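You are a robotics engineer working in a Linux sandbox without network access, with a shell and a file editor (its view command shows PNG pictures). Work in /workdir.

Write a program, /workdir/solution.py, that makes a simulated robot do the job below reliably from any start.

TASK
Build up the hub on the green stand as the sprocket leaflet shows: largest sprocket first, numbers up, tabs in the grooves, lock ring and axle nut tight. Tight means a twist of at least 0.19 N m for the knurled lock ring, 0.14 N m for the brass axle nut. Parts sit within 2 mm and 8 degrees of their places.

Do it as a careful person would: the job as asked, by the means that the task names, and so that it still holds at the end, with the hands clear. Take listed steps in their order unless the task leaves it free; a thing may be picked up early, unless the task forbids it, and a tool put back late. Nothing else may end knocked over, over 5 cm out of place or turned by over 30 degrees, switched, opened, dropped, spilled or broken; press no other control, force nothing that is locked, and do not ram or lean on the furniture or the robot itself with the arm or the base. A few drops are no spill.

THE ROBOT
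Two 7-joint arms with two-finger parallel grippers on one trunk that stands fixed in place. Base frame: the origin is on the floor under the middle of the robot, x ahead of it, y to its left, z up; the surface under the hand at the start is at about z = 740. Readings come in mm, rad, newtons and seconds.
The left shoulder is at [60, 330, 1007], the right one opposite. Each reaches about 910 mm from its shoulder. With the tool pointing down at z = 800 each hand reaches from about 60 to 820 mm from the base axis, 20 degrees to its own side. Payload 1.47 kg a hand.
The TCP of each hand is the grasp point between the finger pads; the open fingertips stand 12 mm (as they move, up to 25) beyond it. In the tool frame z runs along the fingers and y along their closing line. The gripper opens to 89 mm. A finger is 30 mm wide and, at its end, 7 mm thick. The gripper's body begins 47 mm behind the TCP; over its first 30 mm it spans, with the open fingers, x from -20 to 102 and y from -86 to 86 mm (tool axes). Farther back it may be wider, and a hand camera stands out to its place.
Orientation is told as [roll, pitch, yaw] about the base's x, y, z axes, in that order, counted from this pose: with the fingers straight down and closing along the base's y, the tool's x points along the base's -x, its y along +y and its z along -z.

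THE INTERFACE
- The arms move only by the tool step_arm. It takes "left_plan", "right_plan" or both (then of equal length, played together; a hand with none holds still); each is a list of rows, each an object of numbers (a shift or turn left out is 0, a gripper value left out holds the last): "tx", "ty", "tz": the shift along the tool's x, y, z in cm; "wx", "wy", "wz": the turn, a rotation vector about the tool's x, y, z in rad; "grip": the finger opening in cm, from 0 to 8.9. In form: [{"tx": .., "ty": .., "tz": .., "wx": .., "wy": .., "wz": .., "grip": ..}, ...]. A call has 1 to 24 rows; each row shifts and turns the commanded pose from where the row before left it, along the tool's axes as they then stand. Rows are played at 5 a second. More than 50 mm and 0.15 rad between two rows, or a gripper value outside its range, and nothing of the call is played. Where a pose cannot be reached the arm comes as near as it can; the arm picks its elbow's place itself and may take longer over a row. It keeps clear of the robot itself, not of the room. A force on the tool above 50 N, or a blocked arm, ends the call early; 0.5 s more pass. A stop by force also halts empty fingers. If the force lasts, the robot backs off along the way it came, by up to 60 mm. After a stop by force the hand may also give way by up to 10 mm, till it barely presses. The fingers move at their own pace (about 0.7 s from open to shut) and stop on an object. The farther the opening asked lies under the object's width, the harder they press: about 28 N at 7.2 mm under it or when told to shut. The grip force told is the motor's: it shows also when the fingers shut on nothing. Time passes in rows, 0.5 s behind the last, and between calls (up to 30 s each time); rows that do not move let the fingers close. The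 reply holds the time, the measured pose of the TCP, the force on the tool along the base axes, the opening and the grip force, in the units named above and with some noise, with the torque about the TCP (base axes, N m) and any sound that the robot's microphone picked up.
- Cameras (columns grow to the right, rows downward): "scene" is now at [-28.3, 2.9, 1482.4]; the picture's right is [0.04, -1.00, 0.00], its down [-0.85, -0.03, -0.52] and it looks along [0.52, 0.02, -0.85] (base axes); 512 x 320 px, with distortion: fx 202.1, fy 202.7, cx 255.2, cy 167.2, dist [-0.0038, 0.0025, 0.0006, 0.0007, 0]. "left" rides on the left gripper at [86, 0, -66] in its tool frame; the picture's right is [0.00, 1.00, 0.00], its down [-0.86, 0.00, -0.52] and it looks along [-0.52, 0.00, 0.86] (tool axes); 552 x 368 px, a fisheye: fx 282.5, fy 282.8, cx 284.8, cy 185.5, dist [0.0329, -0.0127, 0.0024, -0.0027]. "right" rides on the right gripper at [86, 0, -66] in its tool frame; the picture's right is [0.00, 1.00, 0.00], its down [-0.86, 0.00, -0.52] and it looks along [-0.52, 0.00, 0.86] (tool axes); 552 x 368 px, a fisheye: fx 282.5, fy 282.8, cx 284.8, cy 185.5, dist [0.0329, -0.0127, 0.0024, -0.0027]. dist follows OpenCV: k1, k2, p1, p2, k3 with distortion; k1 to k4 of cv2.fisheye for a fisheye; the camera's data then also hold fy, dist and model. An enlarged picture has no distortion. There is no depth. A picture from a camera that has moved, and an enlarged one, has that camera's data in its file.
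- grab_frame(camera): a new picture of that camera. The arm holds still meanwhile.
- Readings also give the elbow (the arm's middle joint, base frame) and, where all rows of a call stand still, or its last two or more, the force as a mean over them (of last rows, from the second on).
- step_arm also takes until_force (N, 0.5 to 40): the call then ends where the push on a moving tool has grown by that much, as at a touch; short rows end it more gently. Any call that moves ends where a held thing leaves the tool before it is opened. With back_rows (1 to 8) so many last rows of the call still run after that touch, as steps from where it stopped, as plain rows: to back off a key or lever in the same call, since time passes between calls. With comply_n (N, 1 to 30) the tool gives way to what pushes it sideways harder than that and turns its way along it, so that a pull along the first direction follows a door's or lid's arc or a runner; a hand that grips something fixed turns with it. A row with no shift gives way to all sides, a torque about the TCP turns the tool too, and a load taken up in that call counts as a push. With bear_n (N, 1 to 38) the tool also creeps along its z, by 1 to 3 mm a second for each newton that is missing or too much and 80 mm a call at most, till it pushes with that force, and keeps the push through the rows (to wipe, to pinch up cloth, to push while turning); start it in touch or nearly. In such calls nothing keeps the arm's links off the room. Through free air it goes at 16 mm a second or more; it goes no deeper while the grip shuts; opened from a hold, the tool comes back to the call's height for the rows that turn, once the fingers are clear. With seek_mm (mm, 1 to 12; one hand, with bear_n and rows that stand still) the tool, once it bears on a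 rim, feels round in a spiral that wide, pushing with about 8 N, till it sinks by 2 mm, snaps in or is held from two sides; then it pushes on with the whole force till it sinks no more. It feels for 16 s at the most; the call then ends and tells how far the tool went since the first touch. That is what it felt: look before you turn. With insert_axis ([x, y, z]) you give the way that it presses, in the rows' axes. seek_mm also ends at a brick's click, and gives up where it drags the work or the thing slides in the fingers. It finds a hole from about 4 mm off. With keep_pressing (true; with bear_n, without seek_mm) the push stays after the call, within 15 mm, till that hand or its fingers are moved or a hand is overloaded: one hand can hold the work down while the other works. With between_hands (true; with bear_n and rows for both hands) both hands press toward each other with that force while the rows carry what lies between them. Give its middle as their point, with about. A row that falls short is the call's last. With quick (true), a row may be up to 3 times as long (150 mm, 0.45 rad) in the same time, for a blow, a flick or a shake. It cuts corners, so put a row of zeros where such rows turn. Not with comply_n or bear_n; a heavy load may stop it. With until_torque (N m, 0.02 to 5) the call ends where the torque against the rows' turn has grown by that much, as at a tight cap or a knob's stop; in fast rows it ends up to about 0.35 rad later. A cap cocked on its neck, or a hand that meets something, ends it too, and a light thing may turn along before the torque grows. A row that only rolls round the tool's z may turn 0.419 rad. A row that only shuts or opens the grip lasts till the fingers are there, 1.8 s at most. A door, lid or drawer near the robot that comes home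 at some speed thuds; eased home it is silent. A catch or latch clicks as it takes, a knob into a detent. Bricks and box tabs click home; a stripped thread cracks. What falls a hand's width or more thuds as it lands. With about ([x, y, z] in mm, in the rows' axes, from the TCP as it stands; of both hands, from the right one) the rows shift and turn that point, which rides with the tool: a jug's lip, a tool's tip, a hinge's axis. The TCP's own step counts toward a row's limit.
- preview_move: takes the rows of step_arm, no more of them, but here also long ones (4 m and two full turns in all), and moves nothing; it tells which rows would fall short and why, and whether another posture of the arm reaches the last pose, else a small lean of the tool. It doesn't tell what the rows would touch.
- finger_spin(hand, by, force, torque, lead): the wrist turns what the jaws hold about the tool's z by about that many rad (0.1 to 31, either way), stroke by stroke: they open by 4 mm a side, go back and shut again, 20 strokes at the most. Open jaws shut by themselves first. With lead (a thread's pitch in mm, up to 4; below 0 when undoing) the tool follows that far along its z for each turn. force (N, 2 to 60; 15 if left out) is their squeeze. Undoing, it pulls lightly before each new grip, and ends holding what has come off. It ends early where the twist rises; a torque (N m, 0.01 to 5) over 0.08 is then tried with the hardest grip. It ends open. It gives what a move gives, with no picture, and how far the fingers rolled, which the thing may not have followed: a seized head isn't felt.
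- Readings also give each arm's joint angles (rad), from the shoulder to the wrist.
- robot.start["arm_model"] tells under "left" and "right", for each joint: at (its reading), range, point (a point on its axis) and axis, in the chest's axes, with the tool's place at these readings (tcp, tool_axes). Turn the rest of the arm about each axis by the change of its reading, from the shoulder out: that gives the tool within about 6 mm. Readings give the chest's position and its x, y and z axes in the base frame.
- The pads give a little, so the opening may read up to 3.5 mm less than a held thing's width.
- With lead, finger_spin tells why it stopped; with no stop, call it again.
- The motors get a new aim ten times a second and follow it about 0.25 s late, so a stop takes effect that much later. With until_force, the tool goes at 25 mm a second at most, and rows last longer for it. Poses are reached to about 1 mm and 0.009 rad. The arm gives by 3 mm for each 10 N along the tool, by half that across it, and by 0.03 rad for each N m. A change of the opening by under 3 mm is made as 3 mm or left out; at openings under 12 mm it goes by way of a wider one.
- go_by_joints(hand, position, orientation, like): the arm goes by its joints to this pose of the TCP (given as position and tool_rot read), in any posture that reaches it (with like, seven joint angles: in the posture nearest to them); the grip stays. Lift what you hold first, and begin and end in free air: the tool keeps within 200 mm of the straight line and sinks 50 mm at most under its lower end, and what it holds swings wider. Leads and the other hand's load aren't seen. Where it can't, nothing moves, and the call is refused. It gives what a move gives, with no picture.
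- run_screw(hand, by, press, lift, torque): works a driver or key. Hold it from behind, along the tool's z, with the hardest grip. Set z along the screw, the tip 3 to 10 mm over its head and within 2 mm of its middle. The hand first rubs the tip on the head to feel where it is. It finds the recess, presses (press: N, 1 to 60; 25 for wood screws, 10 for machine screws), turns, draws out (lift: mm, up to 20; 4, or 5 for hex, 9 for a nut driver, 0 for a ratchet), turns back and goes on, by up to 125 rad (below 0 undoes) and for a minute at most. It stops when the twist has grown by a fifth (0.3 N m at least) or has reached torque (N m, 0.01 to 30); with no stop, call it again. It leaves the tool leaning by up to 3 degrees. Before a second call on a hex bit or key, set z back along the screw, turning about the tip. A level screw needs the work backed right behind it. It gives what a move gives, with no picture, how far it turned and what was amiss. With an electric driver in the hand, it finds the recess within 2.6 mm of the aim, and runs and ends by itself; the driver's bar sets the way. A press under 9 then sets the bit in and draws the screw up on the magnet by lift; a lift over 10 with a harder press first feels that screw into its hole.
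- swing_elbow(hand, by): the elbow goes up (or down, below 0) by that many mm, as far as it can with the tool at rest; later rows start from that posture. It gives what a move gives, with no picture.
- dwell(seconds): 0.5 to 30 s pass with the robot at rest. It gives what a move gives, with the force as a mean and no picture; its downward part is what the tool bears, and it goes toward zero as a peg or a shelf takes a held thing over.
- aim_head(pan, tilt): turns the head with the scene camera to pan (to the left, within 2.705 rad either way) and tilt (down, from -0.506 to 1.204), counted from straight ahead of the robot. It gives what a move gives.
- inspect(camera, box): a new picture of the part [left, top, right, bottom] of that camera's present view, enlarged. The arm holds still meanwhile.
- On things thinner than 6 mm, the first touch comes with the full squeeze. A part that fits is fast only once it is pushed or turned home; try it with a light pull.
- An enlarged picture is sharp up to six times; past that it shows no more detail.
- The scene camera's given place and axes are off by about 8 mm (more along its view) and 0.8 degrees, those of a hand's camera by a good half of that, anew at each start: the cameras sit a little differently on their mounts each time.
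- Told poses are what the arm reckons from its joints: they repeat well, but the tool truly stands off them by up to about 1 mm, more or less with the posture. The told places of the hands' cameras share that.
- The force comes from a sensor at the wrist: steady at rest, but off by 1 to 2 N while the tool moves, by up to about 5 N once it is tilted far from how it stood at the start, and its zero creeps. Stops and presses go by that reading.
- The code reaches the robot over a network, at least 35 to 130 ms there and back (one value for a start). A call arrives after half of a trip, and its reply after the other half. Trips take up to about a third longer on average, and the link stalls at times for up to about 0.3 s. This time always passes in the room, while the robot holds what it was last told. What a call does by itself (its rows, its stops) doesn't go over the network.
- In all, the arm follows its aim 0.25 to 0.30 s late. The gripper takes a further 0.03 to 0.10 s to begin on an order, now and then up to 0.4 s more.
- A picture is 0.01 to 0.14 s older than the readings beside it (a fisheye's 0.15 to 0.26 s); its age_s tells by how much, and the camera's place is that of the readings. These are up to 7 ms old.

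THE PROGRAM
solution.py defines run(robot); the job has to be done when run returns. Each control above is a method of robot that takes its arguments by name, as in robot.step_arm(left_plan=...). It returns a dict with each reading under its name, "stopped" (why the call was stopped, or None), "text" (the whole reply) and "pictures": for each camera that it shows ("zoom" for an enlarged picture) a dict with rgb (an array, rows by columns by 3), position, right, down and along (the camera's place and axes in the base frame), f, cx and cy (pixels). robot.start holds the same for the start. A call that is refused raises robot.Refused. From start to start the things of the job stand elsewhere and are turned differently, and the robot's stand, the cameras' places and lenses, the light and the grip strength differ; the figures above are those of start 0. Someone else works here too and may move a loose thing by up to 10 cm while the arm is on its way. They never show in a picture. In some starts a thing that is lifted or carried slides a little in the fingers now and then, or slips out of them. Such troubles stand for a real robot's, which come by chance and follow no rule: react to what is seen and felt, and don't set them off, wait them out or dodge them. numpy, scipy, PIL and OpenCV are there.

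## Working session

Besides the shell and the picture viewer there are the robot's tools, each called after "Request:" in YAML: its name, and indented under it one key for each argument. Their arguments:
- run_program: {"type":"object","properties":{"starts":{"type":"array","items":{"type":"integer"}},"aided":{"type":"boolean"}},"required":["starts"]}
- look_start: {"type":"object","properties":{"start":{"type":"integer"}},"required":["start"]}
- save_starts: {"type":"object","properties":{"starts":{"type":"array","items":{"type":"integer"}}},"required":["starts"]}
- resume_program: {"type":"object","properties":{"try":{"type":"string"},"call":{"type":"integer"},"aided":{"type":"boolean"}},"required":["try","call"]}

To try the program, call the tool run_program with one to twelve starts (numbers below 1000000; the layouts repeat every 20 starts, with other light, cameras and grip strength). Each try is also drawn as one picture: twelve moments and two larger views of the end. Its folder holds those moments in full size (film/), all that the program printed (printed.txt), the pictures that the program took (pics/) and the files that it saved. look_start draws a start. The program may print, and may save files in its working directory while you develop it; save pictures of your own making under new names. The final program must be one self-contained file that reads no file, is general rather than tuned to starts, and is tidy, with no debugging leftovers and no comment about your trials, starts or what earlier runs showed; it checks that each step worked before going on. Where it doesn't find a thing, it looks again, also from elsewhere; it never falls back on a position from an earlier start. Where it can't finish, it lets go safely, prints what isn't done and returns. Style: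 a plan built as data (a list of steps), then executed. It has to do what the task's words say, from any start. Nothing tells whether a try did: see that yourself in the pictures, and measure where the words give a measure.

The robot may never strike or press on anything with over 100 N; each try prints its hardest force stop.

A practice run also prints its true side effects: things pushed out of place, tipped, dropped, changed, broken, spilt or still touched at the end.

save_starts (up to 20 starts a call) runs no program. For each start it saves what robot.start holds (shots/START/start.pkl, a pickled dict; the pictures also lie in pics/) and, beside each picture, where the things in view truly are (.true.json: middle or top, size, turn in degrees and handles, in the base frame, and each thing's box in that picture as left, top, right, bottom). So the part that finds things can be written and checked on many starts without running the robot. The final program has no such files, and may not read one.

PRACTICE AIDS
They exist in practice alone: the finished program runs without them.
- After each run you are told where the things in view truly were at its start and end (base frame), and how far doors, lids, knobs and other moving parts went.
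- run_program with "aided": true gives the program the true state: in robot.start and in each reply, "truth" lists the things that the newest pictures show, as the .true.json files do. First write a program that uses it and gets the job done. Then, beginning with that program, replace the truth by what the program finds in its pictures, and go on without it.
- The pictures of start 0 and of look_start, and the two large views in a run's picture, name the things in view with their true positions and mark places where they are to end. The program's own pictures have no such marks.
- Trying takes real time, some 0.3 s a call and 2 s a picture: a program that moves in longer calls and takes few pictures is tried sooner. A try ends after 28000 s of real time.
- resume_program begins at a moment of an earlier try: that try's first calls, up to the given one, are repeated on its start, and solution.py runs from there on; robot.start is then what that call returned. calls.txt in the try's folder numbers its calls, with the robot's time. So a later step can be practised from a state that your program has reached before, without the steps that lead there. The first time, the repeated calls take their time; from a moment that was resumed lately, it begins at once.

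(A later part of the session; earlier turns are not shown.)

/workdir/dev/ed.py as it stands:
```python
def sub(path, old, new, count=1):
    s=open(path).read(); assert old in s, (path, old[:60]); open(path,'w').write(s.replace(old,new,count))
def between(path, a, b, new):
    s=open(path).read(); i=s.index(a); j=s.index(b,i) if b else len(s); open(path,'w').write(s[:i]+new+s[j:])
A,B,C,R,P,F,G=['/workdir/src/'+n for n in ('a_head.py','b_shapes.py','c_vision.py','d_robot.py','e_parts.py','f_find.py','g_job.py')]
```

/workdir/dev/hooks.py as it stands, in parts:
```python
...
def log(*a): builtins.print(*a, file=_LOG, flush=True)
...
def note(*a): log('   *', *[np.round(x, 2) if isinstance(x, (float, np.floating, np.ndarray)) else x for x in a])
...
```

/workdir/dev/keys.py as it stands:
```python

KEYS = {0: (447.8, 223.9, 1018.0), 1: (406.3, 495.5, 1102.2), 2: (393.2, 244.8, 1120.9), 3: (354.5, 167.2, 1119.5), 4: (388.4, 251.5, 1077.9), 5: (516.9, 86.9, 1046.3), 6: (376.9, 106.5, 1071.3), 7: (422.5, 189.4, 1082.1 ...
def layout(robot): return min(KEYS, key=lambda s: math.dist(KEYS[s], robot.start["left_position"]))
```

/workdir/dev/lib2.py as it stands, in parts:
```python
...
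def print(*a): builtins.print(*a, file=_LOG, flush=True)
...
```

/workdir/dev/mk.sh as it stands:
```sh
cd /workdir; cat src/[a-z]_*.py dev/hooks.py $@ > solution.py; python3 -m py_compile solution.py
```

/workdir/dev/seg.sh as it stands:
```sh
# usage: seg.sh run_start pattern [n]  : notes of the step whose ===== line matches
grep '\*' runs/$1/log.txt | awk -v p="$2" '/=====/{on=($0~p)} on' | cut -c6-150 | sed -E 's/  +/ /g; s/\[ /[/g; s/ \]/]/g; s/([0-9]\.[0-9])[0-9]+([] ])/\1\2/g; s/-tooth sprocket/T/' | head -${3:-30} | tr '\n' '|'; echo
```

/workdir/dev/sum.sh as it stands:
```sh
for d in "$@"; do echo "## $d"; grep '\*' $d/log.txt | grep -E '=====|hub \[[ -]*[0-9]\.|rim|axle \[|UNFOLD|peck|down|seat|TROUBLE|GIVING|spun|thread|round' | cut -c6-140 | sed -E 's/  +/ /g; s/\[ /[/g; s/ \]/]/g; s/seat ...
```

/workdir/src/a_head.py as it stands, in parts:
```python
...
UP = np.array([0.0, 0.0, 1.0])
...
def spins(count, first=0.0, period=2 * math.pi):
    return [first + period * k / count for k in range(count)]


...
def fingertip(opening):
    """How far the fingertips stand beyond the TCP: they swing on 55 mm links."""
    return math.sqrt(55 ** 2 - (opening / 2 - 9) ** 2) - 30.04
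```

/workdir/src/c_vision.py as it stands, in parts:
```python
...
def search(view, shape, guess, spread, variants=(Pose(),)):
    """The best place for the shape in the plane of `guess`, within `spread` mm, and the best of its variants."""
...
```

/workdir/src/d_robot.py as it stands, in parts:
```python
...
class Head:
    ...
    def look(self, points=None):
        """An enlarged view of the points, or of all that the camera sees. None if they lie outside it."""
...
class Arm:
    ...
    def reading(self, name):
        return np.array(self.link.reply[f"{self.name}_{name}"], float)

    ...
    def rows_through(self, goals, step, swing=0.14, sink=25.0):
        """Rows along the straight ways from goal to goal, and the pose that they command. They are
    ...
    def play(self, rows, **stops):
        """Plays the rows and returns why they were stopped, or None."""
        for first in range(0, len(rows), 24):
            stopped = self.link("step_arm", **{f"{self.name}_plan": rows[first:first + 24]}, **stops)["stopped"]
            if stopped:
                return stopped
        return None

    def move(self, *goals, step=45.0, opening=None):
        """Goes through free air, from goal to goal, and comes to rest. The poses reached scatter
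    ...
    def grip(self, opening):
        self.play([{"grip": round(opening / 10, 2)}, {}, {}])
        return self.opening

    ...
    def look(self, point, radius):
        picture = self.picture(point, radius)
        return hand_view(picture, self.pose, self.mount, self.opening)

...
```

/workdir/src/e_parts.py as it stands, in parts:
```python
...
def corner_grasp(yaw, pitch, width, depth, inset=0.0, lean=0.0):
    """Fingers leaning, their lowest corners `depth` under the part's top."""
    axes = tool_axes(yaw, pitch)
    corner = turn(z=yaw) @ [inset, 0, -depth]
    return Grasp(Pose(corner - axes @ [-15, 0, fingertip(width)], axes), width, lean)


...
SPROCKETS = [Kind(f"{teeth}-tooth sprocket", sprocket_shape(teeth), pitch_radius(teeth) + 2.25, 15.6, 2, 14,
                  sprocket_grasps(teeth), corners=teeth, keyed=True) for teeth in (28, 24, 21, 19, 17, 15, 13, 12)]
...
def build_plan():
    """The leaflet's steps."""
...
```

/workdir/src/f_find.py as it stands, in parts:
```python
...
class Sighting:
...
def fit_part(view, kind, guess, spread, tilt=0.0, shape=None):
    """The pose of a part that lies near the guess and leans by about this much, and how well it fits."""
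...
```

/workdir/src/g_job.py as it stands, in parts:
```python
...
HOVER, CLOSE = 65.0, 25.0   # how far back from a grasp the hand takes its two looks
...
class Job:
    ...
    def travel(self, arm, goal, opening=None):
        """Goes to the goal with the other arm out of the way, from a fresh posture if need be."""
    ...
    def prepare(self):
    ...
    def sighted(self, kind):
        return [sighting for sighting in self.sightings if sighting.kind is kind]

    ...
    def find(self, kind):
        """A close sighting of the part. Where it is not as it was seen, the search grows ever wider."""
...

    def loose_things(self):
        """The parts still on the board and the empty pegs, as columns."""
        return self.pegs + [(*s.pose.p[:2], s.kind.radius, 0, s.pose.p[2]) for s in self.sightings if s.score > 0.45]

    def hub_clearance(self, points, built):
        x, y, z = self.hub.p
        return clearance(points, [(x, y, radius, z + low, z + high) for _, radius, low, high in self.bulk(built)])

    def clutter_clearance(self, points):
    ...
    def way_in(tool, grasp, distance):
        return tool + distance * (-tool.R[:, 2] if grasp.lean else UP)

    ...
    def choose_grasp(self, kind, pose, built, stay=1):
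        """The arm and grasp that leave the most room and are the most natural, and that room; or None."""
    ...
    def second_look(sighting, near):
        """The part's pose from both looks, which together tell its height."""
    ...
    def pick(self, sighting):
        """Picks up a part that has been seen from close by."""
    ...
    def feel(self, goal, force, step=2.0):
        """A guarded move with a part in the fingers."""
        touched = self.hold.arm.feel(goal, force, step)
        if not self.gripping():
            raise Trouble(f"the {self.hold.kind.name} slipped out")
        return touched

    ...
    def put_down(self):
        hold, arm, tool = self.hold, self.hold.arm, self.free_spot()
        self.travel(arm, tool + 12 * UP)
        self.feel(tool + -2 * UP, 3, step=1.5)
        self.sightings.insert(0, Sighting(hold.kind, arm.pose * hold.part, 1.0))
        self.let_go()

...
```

```bash
cd /workdir; sh dev/seg.sh 034_start107 13-tooth 14; grep -E 'PREVIEW|UNFOLD' runs/034_start*/log.txt | cut -c1-330 | head -12; for s in 100 101 103 109 114; do sh dev/sum.sh runs/034_start$s | tail -3 | cut -c1-330; done
```

```text
===== 13 13T|look 13T [312.5 10.0 763.3] 0.0 0.0 0.86|grasp right -0.7 0.0 [0. 0. 15.9] 12|again [312.6 9.9 762.9] 0.0 0.0 0.8 0.91|held [0.1 1.0 0.0] [-0.1 0.1 -0.4] 0.95|hub [0.1 -0.4 0.] 0.67|peck [0 0] 0.0 [0.2 -0.3 0.9]|peck [-0.1 0.1] 0.0 [0. 0.6 1.0]|peck [-0.2 0.] 0.0 [-0.0 0.7 0.9]|held [0.0 -0. -0.1] [-0.0 0.0 0.0] 0.89|peck [-0.2 0.] 0.0 [0.3 0.0 1.1]|peck [-0.3 0.] 0.0 [-0.9 0.4 1.]|peck [-0.3 0.] 0.0 [-0.7 0.0 1.1]|peck [-0.2 0.] 0.0 [-0.2 -0.3 1.1]|
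runs/034_start107/log.txt:# 868 PREVIEW right hand would fall short: row 3, 4 (row 3: the arm is stretched; short by 20.0 mm and 0.0 rad; another posture of the arm reaches the last pose)
runs/034_start107/log.txt:   * UNFOLD right [462.42 235.59 777.41] -1.26 [ 0.44  0.18  0.34  1.84 -0.12  1.19 -1.05]
runs/034_start107/log.txt:# 871 PREVIEW right hand would fall short: row 5, 6 (row 5: the arm is stretched; short by 21.0 mm and 0.0 rad; another posture of the arm reaches the last pose)
16 lock: hub [0.3 -0.6] 0.7|p 0.0 [0.3 0.0 5.3]|thread [0.0 0.2 4.6] 0.75|spun 2.9 -3.3 60.7 the twist at the wrist rose to the torque asked for|seat [-0.4 0.5 0.3] 0.2 -0.0 0.73|
17 sleeve: hub [-0.3 0.3] 0.73|axle [0.6 5.3 35.5]|p 0.0 [0.0 -0.3 34.1]|p 0.0 [0.7 -0.1 31.4]|d 17.1 10.8 12.49|d 12.5 10.8 12.49|seat [-0.2 0.0 -1.0] 0.4 0.0 0.87|
18 axle: hub [0.1 -0.4] 0.71|axle [0.2 -5.6 36.6]|p 0.0 [-0.1 -0.2 32.1]|thread [-0.1 -0.0 28.6] 22.8|spun 3.0 -3.0 26.5 None|spun 5.9 -6.7 30.4 None|spun 5.9 -5.9 26.5 the twist at the wrist rose to the torque asked for|seat [-0.1 0.4 0.6] 1.4 56.2 0.86|
16 lock: hub [-0.2 0.2] 0.72|p 0.0 [0.1 0.2 4.9]|thread [0.1 0.2 4.9] 0.75|spun 2.9 -2.5 60.8 the twist at the wrist rose to the torque asked for|seat [-0.6 0.6 1.0] 0.2 -0.0 0.72|
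17 sleeve: hub [-0.0 2.5] 0.59|axle [-0.4 5.4 35.4]|p 0.0 [0.2 0.0 31.4]|d 17.5 10.8 10.8|d 10.2 10.8 10.8|seat [0.1 -0.3 -0.5] 0.1 0.0 0.88|
18 axle: hub [-0.1 0.1] 0.7|axle [0.2 -5.5 36.4]|p 0.0 [0.0 -0.2 32.0]|thread [0.2 -0.0 28.5] 22.8|spun 3.0 -2.0 27.2 None|spun 5.9 -7.4 30.4 None|spun 6.0 -5.5 26.4 the twist at the wrist rose to the torque asked for|seat [-0.0 0.8 1.0] 0.0 53.6 0.88|
16 lock: hub [0.0 -0.2] 0.7|p 0.0 [-0.4 -0.0 5.3]|thread [-0.1 -0.1 4.4] 0.75|spun 2.9 -2.4 60.8 the twist at the wrist rose to the torque asked for|seat [-0.6 0.2 0.7] 0.2 -0.0 0.72|
17 sleeve: hub [-0.1 -0.3] 0.66|axle [0.0 -5.5 36.9]|p 0.0 [-0.1 0.2 32.3]|d 10.5 10.8 10.8|seat [-0.3 -0.6 -0.8] 0.1 -0.0 0.83|
18 axle: hub [-0.0 -0.2] 0.73|axle [-0.2 -5.9 36.7]|p 0.0 [-0.2 0.6 31.6]|thread [-0.0 0.3 28.8] 22.8|spun 3.0 -3.2 26.4 None|spun 6.0 -6.2 29.6 None|spun 6.0 -6.1 27.2 the twist at the wrist rose to the torque asked for|seat [-0.2 0.5 0.6] 0.9 54.7 0.88|
16 lock: hub [-0.6 -0.1] 0.7|p 0.0 [0.2 0.1 4.9]|thread [0.2 0.1 4.9] 0.75|spun 2.8 -3.7 61.2 the twist at the wrist rose to the torque asked for|seat [-0.0 0.2 1.0] 0.1 0.0 0.7|
17 sleeve: hub [-0.6 1.5] 0.6|axle [-0.1 5.1 37.4]|p 0.0 [-0.1 -0.0 31.2]|d 10.5 10.8 10.8|seat [-0.2 -0.5 0.4] 0.4 0.0 0.81|
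18 axle: hub [-0.2 -0.0] 0.64|axle [0.1 -5.9 36.7]|p 0.0 [0.0 0.4 34.5]|p 0.0 [-0.2 0.2 31.7]|thread [-0.1 0.4 29.2] 22.8|spun 3.0 -3.1 27.6 None|spun 5.9 -6.0 30.4 None|spun 6.1 -6.2 30.4 the twist at the wrist rose to the torque asked for|seat [-0.0 0.6 0.8] 0.3 54.0 0.86|
16 lock: hub [-0.1 -0.1] 0.71|p 0.0 [0.3 0.3 5.8]|thread [0.1 0.4 4.5] 0.75|spun 2.8 -2.9 60.7 the twist at the wrist rose to the torque asked for|seat [-0.1 0.1 0.3] 0.1 -0.0 0.7|
17 sleeve: hub [0.6 1.0] 0.72|axle [2.6 4.9 35.9]|p 0.0 [-0.1 -0.3 31.8]|seat [-0.6 -1.0 -1.1] 0.5 -0.0 0.85|
18 axle: hub [0.3 -0.2] 0.71|axle [0.0 -5.5 36.7]|p 0.0 [-0.1 -0.2 31.4]|thread [0.0 0.3 28.9] 22.8|spun 3.0 -2.9 27.4 None|spun 5.9 -5.5 29.6 None|spun 6.0 -6.1 26.3 the twist at the wrist rose to the torque asked for|seat [-0.2 0.6 0.6] 0.1 54.6 0.87|
```

```bash
cd /workdir; cat > dev/flat.py <<'E'
import sys,glob,re
for f in sorted(sum((glob.glob(f'/workdir/runs/{r}*/log.txt') for r in sys.argv[1:]),[])):
    L=open(f).read().split('\n'); kind=''; g=''
    for i,l in enumerate(L):
        if '* look' in l: kind=l.split()[2]
        if '* grasp' in l: g=l
        if '* again' in l:
            v=[float(x) for x in re.findall(r'-?\d+\.?\d*',l)]
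            if kind in('sleeve','axle') or (760.5<v[2]<768 and v[4]<0.06): continue
            out=[]
            for m in L[i+2:i+6]:
                q=re.search(r'p\[[^,]*, [^,]*, ([\d.]+)\].*F\[[^,]*,[^,]*, ([-\d.]+)\].*w=([\d.]+) gf=([\d.]+)',m)
                if q: out.append(f"z{q[1]} F{q[2]} w{q[3]}"+('S' if 'STOP' in m else ''))
                if 'TROUBLE' in m: out.append('FAIL'); break
            if 'TROUBLE' in L[i+1]: out=['notseen']
            print(f.split('/')[3][:3],f.split('/')[3][9:],kind[:6],f'z{v[2]:.1f} t{v[4]:.2f}',' | '.join(out))
E
python3 dev/flat.py 032 034 | awk '{k=$1" "$2" "$3; if(c[k]++<2) print}'
```

```text
032 0 spacer z752.6 t0.00 z772.6 F0.2 w46.7 | z773.3 F2.6 w41.6 | z782.2 F0.2 w41.6 | z837.6 F-0.1 w41.6
032 1 28-too z760.0 t0.16 z780.3 F0.0 w52.8 | z780.6 F0.3 w46.5 | z790.4 F-0.6 w46.5 | z845.7 F-0.7 w46.5
032 10 spoke z763.7 t0.22 z781.0 F-0.3 w61.6 | z781.2 F-0.1 w56.0 | z791.0 F-0.5 w56.0 | z846.3 F-0.1 w56.0
032 11 15-too z757.5 t0.20 z771.5 F0.2 w70.8 | z771.9 F0.2 w64.8 | z781.8 F-0.3 w64.8 | z836.7 F-0.4 w64.8
032 13 24-too z874.3 t0.27 z894.6 F-0.1 w52.8 | z896.1 F2.2 w46.4 | z905.4 F-1.0 w46.4 | z959.8 F-0.7 w46.4
032 13 17-too z761.2 t0.29 z777.5 F0.6 w78.7S | z779.7 F-0.3 w78.7 | z781.4 F2.6 w65.4 | FAIL
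032 13 17-too z761.5 t0.29 z778.5 F0.8 w78.7S | z780.8 F0.2 w78.7 | z781.8 F2.4 w65.4 | FAIL
032 16 13-too z751.6 t0.00 FAIL
032 16 12-too z758.0 t0.24 z775.7 F-0.2 w58.7 | z776.1 F2.6 w53.5 | z785.5 F-0.5 w53.5 | z840.9 F-0.4 w53.5
032 6 21-too z761.2 t0.22 z768.4 F-0.1 w88.8 | z768.8 F0.0 w86.8 | z778.3 F-1.3 w86.8 | z833.7 F-0.8 w86.8
032 6 13-too z763.9 t0.09 z779.1 F0.1 w62.8 | z779.3 F0.2 w57.2 | z789.9 F-0.3 w57.2 | z844.5 F0.0 w57.2
032 6 13-too z840.5 t0.00 z863.9 F1.0 w62.8S | z865.8 F0.0 w62.8 | z865.8 F0.0 w48.8 | FAIL
032 7 19-too z750.0 t0.00 z762.1 F0.9 w84.7S | z764.3 F0.0 w84.7 | z768.2 F6.0 w71.8 | FAIL
032 7 19-too z750.5 t0.00 z762.3 F0.5 w84.7S | z764.4 F-0.4 w84.4 | z768.0 F5.0 w71.1 | FAIL
032 7 spacer z839.0 t0.21 notseen
032 7 spacer z843.4 t0.04 z864.5 F-0.1 w47.9S | z865.6 F-0.2 w47.9 | z867.5 F3.8 w36.5 | FAIL
032 7 lock z763.8 t0.35 z779.9 F-0.6 w46.7 | z779.9 F-0.2 w40.3 | z790.8 F-0.4 w40.3 | z846.0 F-0.6 w40.3
032 9 17-too z763.2 t0.33 z774.7 F0.8 w78.8 | z774.8 F1.0 w73.3 | z785.1 F0.2 w73.3 | z839.8 F0.3 w73.3
032 9 17-too z838.8 t0.00 z864.5 F0.2 w78.8S | z866.5 F0.3 w78.8 | z866.5 F0.0 w64.8 | FAIL
032 9 spacer z760.4 t0.01 z780.8 F-0.8 w47.5 | z781.0 F-0.7 w41.2 | z791.1 F-1.2 w41.2 | z845.8 F-0.8 w41.2
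032 9 spacer z762.6 t0.09 z782.1 F-0.8 w46.8 | z782.3 F0.0 w41.6 | z792.5 F-0.9 w41.6 | z847.7 F-0.4 w41.6
034 101 spacer z760.3 t0.01 z779.9 F0.2 w46.8 | z779.9 F0.3 w40.8 | z789.8 F0.0 w40.8 | z844.9 F0.1 w40.8
034 107 spacer z759.6 t0.03 z780.0 F0.3 w47.2 | z780.0 F0.2 w40.8 | z790.1 F0.0 w40.8 | z845.1 F0.1 w40.8
034 110 17-too z762.5 t0.31 notseen
034 110 17-too z751.6 t0.00 z768.8 F1.0 w78.3S | z770.7 F4.8 w65.0 | FAIL
034 114 spacer z751.9 t0.01 z772.7 F-0.1 w46.6 | z773.4 F1.9 w41.4 | z782.6 F-0.6 w41.4 | z837.1 F-0.8 w41.4
034 116 spacer z759.9 t0.39 z778.2 F1.4 w47.7 | z778.4 F1.4 w41.6 | z788.3 F1.3 w41.6 | z843.3 F1.2 w41.6
034 116 spacer z760.5 t0.43 z778.2 F0.2 w47.7 | z778.7 F0.2 w41.2 | z789.5 F0.2 w41.2 | z844.1 F0.2 w41.2
034 116 12-too z751.6 t0.00 z770.5 F1.2 w58.8S | z774.8 F8.0 w42.8 | FAIL
034 116 12-too z751.5 t0.00 z770.2 F1.5 w58.8S | z773.8 F7.6 w45.1 | FAIL
```

```bash
cd /workdir; cat > dev/t8.py <<'E'

def run(robot):
    K = {k.corners: k for k in SPROCKETS}
    kind = K[{0: 12, 3: 17, 5: 24}[layout(robot)]]
    job = Job(robot, build_plan()); job.prepare()
    job.pick(job.find(kind)); job.put_down()
    for preload, unders in ((0, [0.3]), (2, [0.3]), (5, [0.3]), (2, [-2.8, 0.3]), (2, [2]), (5, [2]), (7, [8]), (9, [2])):
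        s = job.find(kind); pose = s.pose
        arm, grasp, _ = job.choose_grasp(kind, pose, 0, stay=10)
        job.travel(arm, job.way_in(pose * grasp.tool, grasp, HOVER), opening=grasp.opening)
        arm.move(job.way_in(pose * grasp.tool, grasp, CLOSE))
        pose = job.second_look(s, arm.look(pose.p, kind.radius + 9))
        arm.move(job.way_in(pose * grasp.tool, grasp, 14))
        arm.feel(pose * grasp.tool, 3); base = arm.aim
        rows, arm.aim = arm.rows_through([arm.aim + -preload * UP], 2); arm.play(rows + [{}, {}])
        out = [arm.pose.p[2] - base.p[2], arm.reading("wrist_force")[2]]
        for u in unders: arm.grip(grasp.width - u)
        out += [arm.opening - grasp.width, arm.pose.p[2] - base.p[2], arm.reading("wrist_force")[2], float(arm.reading("finger_force"))]
        rows, arm.aim = arm.rows_through([base + 12 * UP], 3); st = arm.play(rows + [{}, {}])
        out += [arm.opening - grasp.width, float(arm.reading("finger_force"))]
        note('EXP', preload, unders, np.array(out), st and st[:60])
        arm.look(pose.p, kind.radius + 9)
        if st: arm.aim = arm.pose
        arm.feel(base + 0.5 * UP, 3); arm.grip(grasp.opening); arm.move(arm.aim + 30 * UP)
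        job.sightings.insert(0, Sighting(kind, pose, 1.0))
E
sh dev/mk.sh dev/keys.py dev/t8.py
```

```text
(no output)
```

Request:
run_program:
  starts: [0,3,5]
  aided: true

```text
start 0: the program crashed; ended at 69 s after 53 calls; force stops 1, the hardest at 50 N; side effects: cs board is still touched; cs is still touched; picture: runs/035_start0/film.png
truly, at the start (base frame, mm): spoke guard middle [518.0, 270.0, 762.0], turned -90.0 degrees; twenty-eight-tooth sprocket middle [522.0, 120.0, 762.0], turned -90.0 degrees; spacer ring middle [302.0, 181.0, 760.0], turned -90.0 degrees; twenty-four-tooth sprocket middle [525.0, -340.0, 762.0], turned -90.0 degrees; spacer ring middle [308.0, 111.0, 760.0], turned -90.0 degrees; twenty-one-tooth sprocket middle [360.0, 265.0, 762.0], turned -90.0 degrees; spacer ring middle [308.0, 41.0, 760.0], turned -90.0 degrees; nineteen-tooth sprocket middle [535.0, -210.0, 762.0], turned -90.0 degrees; spacer ring middle [308.0, -123.0, 760.0], turned -90.0 degrees; seventeen-tooth sprocket middle [395.0, 139.0, 762.0], turned -90.0 degrees; spacer ring middle [315.0, -191.0, 760.0], turned -90.0 degrees; fifteen-tooth sprocket middle [435.0, -191.0, 762.0], turned -90.0 degrees; spacer ring middle [318.0, -259.0, 760.0], turned -90.0 degrees; thirteen-tooth sprocket middle [312.0, -41.0, 762.0], turned -90.0 degrees; spacer ring middle [330.0, -327.0, 760.0], turned -90.0 degrees; twelve-tooth sprocket middle [418.0, -286.0, 762.0], turned -90.0 degrees
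truly, at the end (base frame, mm): spoke guard middle [518.0, 270.0, 762.0], turned -90.0 degrees; twenty-eight-tooth sprocket middle [522.0, 120.0, 762.0], turned -90.0 degrees; spacer ring middle [302.0, 181.0, 760.0], turned -90.0 degrees; twenty-four-tooth sprocket middle [525.0, -340.0, 762.0], turned -90.0 degrees; spacer ring middle [308.0, 111.0, 760.0], turned -90.0 degrees; twenty-one-tooth sprocket middle [360.0, 265.0, 762.0], turned -90.0 degrees; spacer ring middle [308.0, 41.0, 760.0], turned -90.0 degrees; nineteen-tooth sprocket middle [535.0, -210.0, 762.0], turned -90.0 degrees; spacer ring middle [308.0, -123.0, 760.0], turned -90.0 degrees; seventeen-tooth sprocket middle [395.0, 139.0, 762.0], turned -90.0 degrees; spacer ring middle [315.0, -191.0, 760.0], turned -90.0 degrees; fifteen-tooth sprocket middle [435.0, -191.0, 762.0], turned -90.0 degrees; spacer ring middle [318.0, -259.0, 760.0], turned -90.0 degrees; thirteen-tooth sprocket middle [312.0, -41.0, 762.0], turned -90.0 degrees; spacer ring middle [330.0, -327.0, 760.0], turned -90.0 degrees; twelve-tooth sprocket middle [493.0, -310.0, 767.0], turned -90.0 degrees
Traceback (most recent call last):
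  File "solution.py", line 1621, in run
    job.pick(job.find(kind)); job.put_down()
                              ~~~~~~~~~~~~^^
  File "solution.py", line 1265, in put_down
    self.travel(arm, tool + 12 * UP)
    ~~~~~~~~~~~^^^^^^^^^^^^^^^^^^^^^
  File "solution.py", line 981, in travel
    arm.move(*self.route(arm.aim, goal), step=30 if self.hold else 45, opening=opening)
    ~~~~~~~~^^^^^^^^^^^^^^^^^^^^^^^^^^^^^^^^^^^^^^^^^^^^^^^^^^^^^^^^^^^^^^^^^^^^^^^^^^^
  File "solution.py", line 535, in move
    raise OutOfReach(f"the {self.name} arm did not get there: {stopped or 'it fell short'}")
<run_path>.OutOfReach: the right arm did not get there: stopped in row 16 (right hand): the force on the tool passed its limit at 50 N (the readings are from after the stop); the commanded pose is now the measured one

start 3: the program crashed; ended at 129 s after 90 calls; force stops 0; side effects: none; picture: runs/035_start3/film.png
truly, at the start (base frame, mm): spoke guard middle [568.0, 270.0, 762.0], turned -90.0 degrees; twenty-eight-tooth sprocket middle [572.0, 120.0, 762.0], turned -90.0 degrees; spacer ring middle [352.0, 181.0, 760.0], turned -90.0 degrees; twenty-four-tooth sprocket middle [575.0, -340.0, 762.0], turned -90.0 degrees; spacer ring middle [358.0, 111.0, 760.0], turned -90.0 degrees; twenty-one-tooth sprocket middle [410.0, 265.0, 762.0], turned -90.0 degrees; spacer ring middle [358.0, 41.0, 760.0], turned -90.0 degrees; nineteen-tooth sprocket middle [585.0, -210.0, 762.0], turned -90.0 degrees; spacer ring middle [358.0, -123.0, 760.0], turned -90.0 degrees; seventeen-tooth sprocket middle [445.0, 139.0, 762.0], turned -90.0 degrees; spacer ring middle [365.0, -190.0, 760.0], turned -90.0 degrees; fifteen-tooth sprocket middle [485.0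, -191.0, 762.0], turned -90.0 degrees; spacer ring middle [368.0, -258.0, 760.0], turned -90.0 degrees; thirteen-tooth sprocket middle [362.0, -41.0, 762.0], turned -90.0 degrees; spacer ring middle [380.0, -326.0, 760.0], turned -90.0 degrees; twelve-tooth sprocket middle [468.0, -286.0, 762.0], turned -90.0 degrees
truly, at the end (base frame, mm): spoke guard middle [568.0, 270.0, 762.0], turned -90.0 degrees; twenty-eight-tooth sprocket middle [572.0, 120.0, 762.0], turned -90.0 degrees; spacer ring middle [352.0, 181.0, 760.0], turned -90.0 degrees; twenty-four-tooth sprocket middle [575.0, -340.0, 762.0], turned -90.0 degrees; spacer ring middle [358.0, 111.0, 760.0], turned -90.0 degrees; twenty-one-tooth sprocket middle [410.0, 265.0, 762.0], turned -90.0 degrees; spacer ring middle [358.0, 41.0, 760.0], turned -90.0 degrees; nineteen-tooth sprocket middle [585.0, -210.0, 762.0], turned -90.0 degrees; spacer ring middle [358.0, -123.0, 760.0], turned -90.0 degrees; seventeen-tooth sprocket middle [482.0, 199.0, 750.0], turned -89.0 degrees; spacer ring middle [365.0, -191.0, 760.0], turned -90.0 degrees; fifteen-tooth sprocket middle [485.0, -191.0, 762.0], turned -90.0 degrees; spacer ring middle [368.0, -259.0, 760.0], turned -90.0 degrees; thirteen-tooth sprocket middle [362.0, -41.0, 762.0], turned -90.0 degrees; spacer ring middle [380.0, -326.0, 760.0], turned -90.0 degrees; twelve-tooth sprocket middle [468.0, -286.0, 762.0], turned -90.0 degrees
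Traceback (most recent call last):
  File "solution.py", line 1639, in run
    arm.feel(base + 0.5 * UP, 3); arm.grip(grasp.opening); arm.move(arm.aim + 30 * UP)
                                                           ~~~~~~~~^^^^^^^^^^^^^^^^^^^
  File "solution.py", line 535, in move
    raise OutOfReach(f"the {self.name} arm did not get there: {stopped or 'it fell short'}")
<run_path>.OutOfReach: the left arm did not get there: it fell short

start 5: the program ran to its end; ended at 228 s after 185 calls; force stops 0; side effects: none; picture: runs/035_start5/film.png
truly, at the start (base frame, mm): spoke guard middle [518.0, 220.0, 762.0], turned -90.0 degrees; twenty-eight-tooth sprocket middle [522.0, 70.0, 762.0], turned -90.0 degrees; spacer ring middle [302.0, 131.0, 760.0], turned -90.0 degrees; twenty-four-tooth sprocket middle [525.0, -390.0, 762.0], turned -90.0 degrees; spacer ring middle [308.0, 61.0, 760.0], turned -90.0 degrees; twenty-one-tooth sprocket middle [360.0, 215.0, 762.0], turned -90.0 degrees; spacer ring middle [308.0, -9.0, 760.0], turned -90.0 degrees; nineteen-tooth sprocket middle [535.0, -260.0, 762.0], turned -90.0 degrees; spacer ring middle [308.0, -173.0, 760.0], turned -90.0 degrees; seventeen-tooth sprocket middle [395.0, 89.0, 762.0], turned -90.0 degrees; spacer ring middle [315.0, -241.0, 760.0], turned -90.0 degrees; fifteen-tooth sprocket middle [435.0, -241.0, 762.0], turned -90.0 degrees; spacer ring middle [318.0, -309.0, 760.0], turned -90.0 degrees; thirteen-tooth sprocket middle [312.0, -91.0, 762.0], turned -90.0 degrees; spacer ring middle [330.0, -377.0, 760.0], turned -90.0 degrees; twelve-tooth sprocket middle [418.0, -336.0, 762.0], turned -90.0 degrees
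truly, at the end (base frame, mm): spoke guard middle [518.0, 220.0, 762.0], turned -90.0 degrees; twenty-eight-tooth sprocket middle [522.0, 70.0, 762.0], turned -90.0 degrees; spacer ring middle [302.0, 131.0, 760.0], turned -90.0 degrees; twenty-four-tooth sprocket middle [490.0, -353.0, 760.0], turned -91.0 degrees; spacer ring middle [308.0, 61.0, 760.0], turned -90.0 degrees; twenty-one-tooth sprocket middle [360.0, 215.0, 762.0], turned -90.0 degrees; spacer ring middle [308.0, -9.0, 760.0], turned -90.0 degrees; nineteen-tooth sprocket middle [535.0, -260.0, 762.0], turned -90.0 degrees; spacer ring middle [308.0, -173.0, 760.0], turned -90.0 degrees; seventeen-tooth sprocket middle [395.0, 89.0, 762.0], turned -90.0 degrees; spacer ring middle [315.0, -241.0, 760.0], turned -90.0 degrees; fifteen-tooth sprocket middle [435.0, -241.0, 762.0], turned -90.0 degrees; spacer ring middle [318.0, -309.0, 760.0], turned -90.0 degrees; thirteen-tooth sprocket middle [312.0, -91.0, 762.0], turned -90.0 degrees; spacer ring middle [330.0, -377.0, 760.0], turned -90.0 degrees; twelve-tooth sprocket middle [427.0, -334.0, 762.0], turned -129.0 degrees
```

```bash
cd /workdir; grep -h -E 'EXP' runs/035_start*/log.txt | cut -c1-170
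```

```text
   * EXP 0 [0.3] [ 0.   0.  -0.2  1.9  3.7  2.1 -0.9  0.1] None
   * EXP 2 [0.3] [ 1.01  5.6   0.4   3.41  3.2   0.9  -0.2   0.1 ] None
   * EXP 0 [0.3] [ 0.16  0.5  -0.2   0.16  0.4   0.3  -0.2   0.  ] None
   * EXP 2 [0.3] [-2.4  0.9  0.3 -0.7  3.4  1.  -0.2  0.1] None
   * EXP 5 [0.3] [-3.15  4.4  -0.5  -0.35  6.1  11.1  -0.5   0.8 ] stopped in row 2 (right hand): the held thing left the tool;
   * EXP 2 [-2.8, 0.3] [-1.39  1.8   0.3  -0.49  3.3   1.2  -0.5   0.2 ] None
   * EXP 2 [2] [-1.63  1.5  -0.5   0.07  5.3  16.1  -0.5  16.2 ] None
   * EXP 5 [2] [-3.27  6.2  -0.5  -0.67  9.3  16.   -0.5  15.9 ] None
   * EXP 7 [8] [-3.29  9.1  -0.5  -0.89 13.5  26.6  -0.5  26.5 ] None
   * EXP 9 [2] [-2.47 14.2  -0.5  -0.97 18.6  15.7  -0.5  15.1 ] None
```

```bash
cd /workdir; for s in 0 5; do grep -m9 -E '\* (spoke|[0-9]+-tooth|spacer)' runs/035_start$s/log.txt | cut -c6-110 | sed -E 's/  +/ /g; s/-tooth sprocket//' | tr '\n' '|'; echo; done; tail -3 runs/035_start0/log.txt | cut -c1-150; echo; grep -A22 -m2 'again' runs/035_start3/log.txt | tail -22 | sed -E 's/\{.until_force.: ([0-9.]+)\}/u\1/; s/ q7=[-0-9.]*//; s/t=[0-9.]* step//; s/; the commanded.*//' | cut -c1-140
```

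```text
13 0.83[-127. -1.] 0.43[ -15. -255.] 0.31[-125. -158.] 0.30[-137. 229.]|15 0.77[ 1. -157.] 0.38[-131. 1.] 0.27[-132. 85.] 0.27[-139. 230.]|19 0.67[ 104. -177.] 0.27[-46. 186.] 0.24[-132. 83.] 0.24[-132. 158.]|12 0.66[ -16. -255.] 0.30[-122. -156.] 0.29[-130. 84.] 0.28[-132. -88.]|17 0.63[-41. 186.] 0.35[ 5. -157.] 0.32[-127. -2.] 0.30[ -17. -255.]|spacer ring 0.89[-138. 228.] 0.90[-132. 156.] 0.87[-132. 84.] 0.86[-131. -86.] 0.88[-124. -156.] 0.8|21 0.55[-77. 315.] 0.28[ 108. -179.]|spoke guard 0.44[ 85. 321.]|24 0.43[ 94. -312.]|
13 0.91[-121. -1.] 0.36[ -13. -246.] 0.31[-102. -285.] 0.29[-114. -218.]|spoke guard 0.89[ 78. 305.] 0.28[ 84. 158.]|15 0.89[ 1. -150.] 0.35[-126. 1.] 0.28[-127. 80.] 0.26[ -18. -238.]|17 0.86[-41. 177.] 0.33[ 6. -150.] 0.27[-121. 0.] 0.26[ -15. -244.]|21 0.86[-76. 300.] 0.28[ 102. -173.]|19 0.81[ 100. -169.] 0.23[-45. 177.]|12 0.71[ -15. -244.] 0.31[-115. -217.] 0.31[-102. -286.] 0.30[-118. -150.]|28 0.68[ 84. 158.] 0.25[-76. 300.]|24 0.67[ 92. -298.] 0.28[-76. 300.]|
#50 t=64.0 step r n=5 {'until_force': 12} p[418.2, -285.6, 790.7] r[0.002, -0.005, -1.747] F[0.3, 0.0, -0.2] T[-0.01, 0.05, 0.0] w=53.1 gf=27.3 q7=-1.
#51 t=65.4 step r n=4  p[418.3, -285.0, 846.2] r[0.002, -0.005, -1.747] F[0.1, 0.1, -0.2] T[-0.02, 0.02, 0.0] w=53.1 gf=27.6 q7=-1.323  
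#53 t=69.1 step r n=16  p[493.8, -310.2, 786.3] r[0.002, -0.005, -1.747] F[0.6, 0.4, 0.0] T[-0.06, 0.08, 0.01] w=53.1 gf=27.4 q7=-1.262 STOP 16 (right

#66  l n=3  p[482.3, 199.8, 777.9] r[0.004, 0.007, 1.4] F[-0.5, 0.4, 0.0] T[-0.06, -0.07, 0.0] w=78.9 gf=0.0  
#67  l n=8 u3 p[483.3, 199.4, 765.6] r[0.004, -0.002, 1.4] F[-1.0, 0.8, 0.3] T[-0.12, -0.12, 0.0] w=78.9 gf=0.0 STOP 8 (left): F 
#68  l n=3  p[483.2, 199.4, 765.6] r[0.004, -0.002, 1.4] F[-0.8, 0.7, 0.0] T[-0.11, -0.12, 0.0] w=78.9 gf=0.0  
#69  l n=3  p[484.2, 199.9, 767.5] r[0.002, -0.002, 1.4] F[-0.7, 0.7, 3.7] T[-0.09, -0.06, 0.0] w=72.3 gf=2.1  
#70  l n=6  p[482.6, 200.2, 777.3] r[0.004, -0.002, 1.4] F[-0.5, 0.6, 0.0] T[-0.09, -0.08, 0.0] w=71.6 gf=0.1  
   * EXP 0 [0.3] [ 0.   0.  -0.2  1.9  3.7  2.1 -0.9  0.1] None
#72  l n=6 u3 p[483.2, 199.9, 768.7] r[0.005, -0.002, 1.4] F[-0.6, 0.6, 1.1] T[-0.1, -0.07, 0.0] w=71.9 gf=0.3 STOP 6 (left): F 
#73  l n=3  p[483.0, 200.0, 768.7] r[0.004, -0.002, 1.4] F[-0.7, 0.5, 0.0] T[-0.08, -0.11, 0.0] w=78.9 gf=0.0  
#74  l n=3  p[482.7, 199.9, 798.1] r[-0.001, -0.002, 1.402] F[-0.7, -0.1, -0.1] T[0.0, -0.1, 0.0] w=78.9 gf=0.1  
#76  l n=4  p[483.0, 199.9, 828.5] r[-0.001, -0.002, 1.402] F[-0.8, 0.4, -0.1] T[-0.07, -0.12, 0.0] w=88.8 gf=0.2  
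   * look 17-tooth sprocket [481.61 200.2  751.49] 0.01 0.0 0.78
#79  l n=4  p[481.9, 200.0, 828.8] r[-0.001, -0.002, 1.402] F[-1.1, 0.5, -0.1] T[-0.07, -0.15, 0.0] w=78.9 gf=0.1  
#80  l n=4  p[481.5, 200.3, 788.9] r[0.002, 0.007, 1.408] F[-0.8, 0.1, 0.2] T[-0.02, -0.13, 0.01] w=78.9 gf=0.1  
   * again [481.89 199.95 752.21] 0.01 0.01 0.69 0.8
#82  l n=3  p[482.1, 200.0, 778.9] r[0.002, -0.002, 1.4] F[-1.0, 0.4, 0.1] T[-0.07, -0.15, 0.01] w=78.9 gf=0.0  
#83  l n=8 u3 p[482.0, 200.1, 765.5] r[0.0, -0.002, 1.402] F[-1.3, 0.9, 1.3] T[-0.02, -0.14, 0.02] w=78.9 gf=0.2  
#84  l n=3  p[483.0, 199.9, 765.5] r[-0.003, 0.0, 1.4] F[-1.0, 0.8, 5.6] T[-0.03, -0.09, 0.01] w=78.9 gf=1.4  
#85  l n=3  p[483.5, 199.4, 767.9] r[-0.009, 0.0, 1.405] F[-1.2, 0.7, 3.2] T[-0.04, -0.17, 0.02] w=72.9 gf=0.9 STOP 3 (left): the held thing
#86  l n=7  p[483.9, 199.4, 780.9] r[-0.007, 0.0, 1.405] F[-0.9, 0.1, -0.1] T[-0.02, -0.13, 0.0] w=72.3 gf=0.1  
   * EXP 2 [0.3] [ 1.01  5.6   0.4   3.41  3.2   0.9  -0.2   0.1 ] None
#88  l n=6 u3 p[483.0, 199.7, 769.6] r[-0.007, 0.0, 1.405] F[-0.8, 0.2, -0.3] T[-0.03, -0.11, 0.01] w=72.3 gf=0.0  
#89  l n=3  p[483.0, 199.7, 769.5] r[-0.007, 0.0, 1.405] F[-0.6, 0.1, -0.3] T[-0.01, -0.09, 0.01] w=78.5 gf=0.0  
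```

```bash
cd /workdir; cat > /tmp/p.py <<'E'
exec(open('/workdir/dev/ed.py').read())
between(G,'    def loose_things(self):','    def hub_clearance','''    def loose_things(self):
        """The parts still on the board and the empty pegs, as columns."""
        pending = [step.kind for step in self.plan[self.done:]]
        parts = [s for kind in dict.fromkeys(pending) for rank, s in enumerate(self.sighted(kind))
                 if s.score > 0.45 or rank < pending.count(kind) - bool(self.hold and self.hold.kind is kind)]
        return self.pegs + [(*s.pose.p[:2], s.kind.radius, 0, s.pose.p[2]) for s in parts]

''')
sub(G,'''        self.travel(arm, tool + 12 * UP)
''','''        self.travel(arm, tool + 25 * UP)
''')
E
python3 /tmp/p.py; cat > dev/t8.py <<'E'

def run(robot):
    K = {k.corners: k for k in SPROCKETS}
    kind = K[{0: 12, 3: 17, 5: 15}[layout(robot)]]
    job = Job(robot, build_plan()); job.prepare()
    job.pick(job.find(kind)); job.put_down()
    rim = list(kind.grasps)
    for pitch, preload, unders in ((0.785, 0, [8]), (0.785, 0, [2]), (0.55, 0, [8]), (0.55, 0, [2]), (0.35, 0, [8]), (0.35, 0, [2]), (0.55, 2, [8]), (0, 7, [2])):
        kind.grasps[:] = [corner_grasp(yaw, pitch, rim[0].width, 4) for yaw in spins(18, math.pi / 2 + math.pi / 18)] if pitch else rim
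        s = job.find(kind); pose = s.pose
        arm, grasp, _ = job.choose_grasp(kind, pose, 0, stay=10)
        job.travel(arm, job.way_in(pose * grasp.tool, grasp, HOVER), opening=grasp.opening)
        arm.move(job.way_in(pose * grasp.tool, grasp, CLOSE))
        pose = job.second_look(s, arm.look(pose.p, kind.radius + 9))
        arm.move(job.way_in(pose * grasp.tool, grasp, 14))
        arm.feel(pose * grasp.tool, 3); base = arm.aim
        rows, arm.aim = arm.rows_through([arm.aim + -preload * UP], 2); arm.play(rows + [{}, {}])
        out = [arm.pose([-15, 0, fingertip(arm.opening)])[2] - pose.p[2], arm.reading("wrist_force")[2]]
        for u in unders: arm.grip(grasp.width - u)
        out += [arm.opening - grasp.width, arm.pose.p[2] - base.p[2], arm.reading("wrist_force")[2], float(arm.reading("finger_force"))]
        arm.aim = arm.pose
        rows, arm.aim = arm.rows_through([base + 12 * UP], 3); st = arm.play(rows + [{}, {}])
        out += [arm.opening - grasp.width, float(arm.reading("finger_force"))]
        v = arm.look(pose.p, kind.radius + 9); q, sup = fit_part(v, kind, pose + 10 * UP, 5)
        note('EXP', pitch, preload, unders, np.array(out), q.p[2] - pose.p[2], q.tilt, sup, st and st[:60])
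        arm.aim = arm.pose
        arm.feel(base + 0.5 * UP, 3); arm.grip(grasp.opening); arm.aim = arm.pose; arm.move(arm.aim + 30 * UP)
        job.sightings.insert(0, Sighting(kind, pose, 1.0))
E
sh dev/mk.sh dev/keys.py dev/t8.py
```

```text
(no output)
```

Request:
run_program:
  starts: [0,3]
  aided: true

```text
start 0: the program ran to its end; ended at 267 s after 192 calls; force stops 1, the hardest at 50 N; side effects: none; picture: runs/036_start0/film.png
truly, at the start (base frame, mm): spoke guard middle [518.0, 270.0, 762.0], turned -90.0 degrees; twenty-eight-tooth sprocket middle [522.0, 120.0, 762.0], turned -90.0 degrees; spacer ring middle [302.0, 181.0, 760.0], turned -90.0 degrees; twenty-four-tooth sprocket middle [525.0, -340.0, 762.0], turned -90.0 degrees; spacer ring middle [308.0, 111.0, 760.0], turned -90.0 degrees; twenty-one-tooth sprocket middle [360.0, 265.0, 762.0], turned -90.0 degrees; spacer ring middle [308.0, 41.0, 760.0], turned -90.0 degrees; nineteen-tooth sprocket middle [535.0, -210.0, 762.0], turned -90.0 degrees; spacer ring middle [308.0, -123.0, 760.0], turned -90.0 degrees; seventeen-tooth sprocket middle [395.0, 139.0, 762.0], turned -90.0 degrees; spacer ring middle [315.0, -191.0, 760.0], turned -90.0 degrees; fifteen-tooth sprocket middle [435.0, -191.0, 762.0], turned -90.0 degrees; spacer ring middle [318.0, -259.0, 760.0], turned -90.0 degrees; thirteen-tooth sprocket middle [312.0, -41.0, 762.0], turned -90.0 degrees; spacer ring middle [330.0, -327.0, 760.0], turned -90.0 degrees; twelve-tooth sprocket middle [418.0, -286.0, 762.0], turned -90.0 degrees
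truly, at the end (base frame, mm): spoke guard middle [518.0, 270.0, 762.0], turned -90.0 degrees; twenty-eight-tooth sprocket middle [522.0, 120.0, 762.0], turned -90.0 degrees; spacer ring middle [302.0, 181.0, 760.0], turned -90.0 degrees; twenty-four-tooth sprocket middle [525.0, -340.0, 762.0], turned -90.0 degrees; spacer ring middle [308.0, 111.0, 760.0], turned -90.0 degrees; twenty-one-tooth sprocket middle [360.0, 265.0, 762.0], turned -90.0 degrees; spacer ring middle [308.0, 41.0, 760.0], turned -90.0 degrees; nineteen-tooth sprocket middle [535.0, -210.0, 762.0], turned -90.0 degrees; spacer ring middle [308.0, -123.0, 760.0], turned -90.0 degrees; seventeen-tooth sprocket middle [395.0, 139.0, 762.0], turned -90.0 degrees; spacer ring middle [315.0, -191.0, 760.0], turned -90.0 degrees; fifteen-tooth sprocket middle [435.0, -191.0, 762.0], turned -90.0 degrees; spacer ring middle [318.0, -259.0, 760.0], turned -90.0 degrees; thirteen-tooth sprocket middle [312.0, -41.0, 762.0], turned -90.0 degrees; spacer ring middle [330.0, -327.0, 760.0], turned -90.0 degrees; twelve-tooth sprocket middle [431.0, 192.0, 750.0], turned -135.0 degrees

start 3: the program ran to its end; ended at 278 s after 188 calls; force stops 0; side effects: none; picture: runs/036_start3/film.png
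truly, at the start (base frame, mm): spoke guard middle [568.0, 270.0, 762.0], turned -90.0 degrees; twenty-eight-tooth sprocket middle [572.0, 120.0, 762.0], turned -90.0 degrees; spacer ring middle [352.0, 181.0, 760.0], turned -90.0 degrees; twenty-four-tooth sprocket middle [575.0, -340.0, 762.0], turned -90.0 degrees; spacer ring middle [358.0, 111.0, 760.0], turned -90.0 degrees; twenty-one-tooth sprocket middle [410.0, 265.0, 762.0], turned -90.0 degrees; spacer ring middle [358.0, 41.0, 760.0], turned -90.0 degrees; nineteen-tooth sprocket middle [585.0, -210.0, 762.0], turned -90.0 degrees; spacer ring middle [358.0, -123.0, 760.0], turned -90.0 degrees; seventeen-tooth sprocket middle [445.0, 139.0, 762.0], turned -90.0 degrees; spacer ring middle [365.0, -190.0, 760.0], turned -90.0 degrees; fifteen-tooth sprocket middle [485.0, -191.0, 762.0], turned -90.0 degrees; spacer ring middle [368.0, -258.0, 760.0], turned -90.0 degrees; thirteen-tooth sprocket middle [362.0, -41.0, 762.0], turned -90.0 degrees; spacer ring middle [380.0, -326.0, 760.0], turned -90.0 degrees; twelve-tooth sprocket middle [468.0, -286.0, 762.0], turned -90.0 degrees
truly, at the end (base frame, mm): spoke guard middle [568.0, 270.0, 762.0], turned -90.0 degrees; twenty-eight-tooth sprocket middle [572.0, 120.0, 762.0], turned -90.0 degrees; spacer ring middle [352.0, 181.0, 760.0], turned -90.0 degrees; twenty-four-tooth sprocket middle [575.0, -340.0, 762.0], turned -90.0 degrees; spacer ring middle [358.0, 111.0, 760.0], turned -90.0 degrees; twenty-one-tooth sprocket middle [410.0, 265.0, 762.0], turned -90.0 degrees; spacer ring middle [358.0, 41.0, 760.0], turned -90.0 degrees; nineteen-tooth sprocket middle [585.0, -210.0, 762.0], turned -90.0 degrees; spacer ring middle [358.0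, -123.0, 760.0], turned -90.0 degrees; seventeen-tooth sprocket middle [479.0, 186.0, 750.0], turned -98.0 degrees; spacer ring middle [365.0, -191.0, 760.0], turned -90.0 degrees; fifteen-tooth sprocket middle [485.0, -191.0, 762.0], turned -90.0 degrees; spacer ring middle [368.0, -259.0, 760.0], turned -90.0 degrees; thirteen-tooth sprocket middle [362.0, -41.0, 762.0], turned -90.0 degrees; spacer ring middle [380.0, -327.0, 760.0], turned -90.0 degrees; twelve-tooth sprocket middle [468.0, -286.0, 762.0], turned -90.0 degrees
```

```bash
cd /workdir; grep -h -E 'EXP' runs/036_start*/log.txt | cut -c1-170
```

```text
   * EXP 0.78 0 [8] [-1.93  0.8  -7.16  1.1   5.3   0.2  -7.66  0.1 ] 9.98 0.0 0.1 None
   * EXP 0.78 0 [2] [-2.25  0.5  -2.36  1.    0.8   0.1  -2.36  0.  ] 10.0 0.0 0.18 None
   * EXP 0.55 0 [8] [-2.12  0.4  -8.26  3.8   1.4   0.5  -8.26  0.  ] 9.39 0.01 0.14 None
   * EXP 0.55 0 [2] [-2.48  0.2  -5.56  3.1   5.2   3.1  -2.36  0.  ] 9.34 0.0 0.15 None
   * EXP 0.35 0 [8] [-2.29  0.4   0.34  1.1   2.4  27.3   0.34 27.4 ] 9.43 0.01 0.86 None
   * EXP 0.35 0 [2] [-2.25  2.5   0.34  1.78  8.4  17.4   0.34 17.8 ] 7.7 0.0 0.84 None
   * EXP 0.55 2 [8] [-1.96  5.1  -5.56  2.19 12.6   4.1  -8.26  0.1 ] 10.03 0.0 0.21 stopped in row 1 (left hand): the held thing left the tool; 
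   * EXP 0 7 [2] [-2.7  14.4  -1.86  2.8   3.3   0.3  -1.86  0.1 ] 9.36 0.0 0.15 None
   * EXP 0.78 0 [8] [-1.67  0.6  -2.9   2.5   4.7  17.7  -2.9  17.6 ] 7.05 0.01 0.87 None
   * EXP 0.78 0 [2] [-1.73  2.4   8.    0.17  2.5   0.9  -2.2   0.2 ] 7.86 0.01 0.22 stopped in row 1 (left hand): the held thing left the tool; 
   * EXP 0.55 0 [8] [-0.83 -0.1  -2.9   2.69  5.5  18.8  -7.8   0.  ] 4.19 0.03 0.36 stopped in row 4 (left hand): the held thing left the tool; 
   * EXP 0.55 0 [2] [-1.98  0.3  -2.9   2.49  1.    4.8  -2.9   4.4 ] 8.28 0.0 0.89 None
   * EXP 0.35 0 [8] [-2.36  0.2   0.4   1.73 10.3  27.5   0.4  27.3 ] 7.7 0.0 0.9 None
   * EXP 0.35 0 [2] [-1.56  0.8  -0.9   3.42  4.6   1.8  -1.5   0.  ] 10.09 0.01 0.11 None
   * EXP 0.55 2 [8] [-1.82  4.4  -1.2   2.92 11.3  24.   -7.8   0.  ] 8.58 0.0 0.12 stopped in row 4 (left hand): the held thing left the tool; 
   * EXP 0 7 [2] [-1.69 17.    2.4   1.5  22.7  11.9  -1.2   0.6 ] 10.12 0.0 0.17 stopped in row 6 (left hand): the held thing left the tool; 
```

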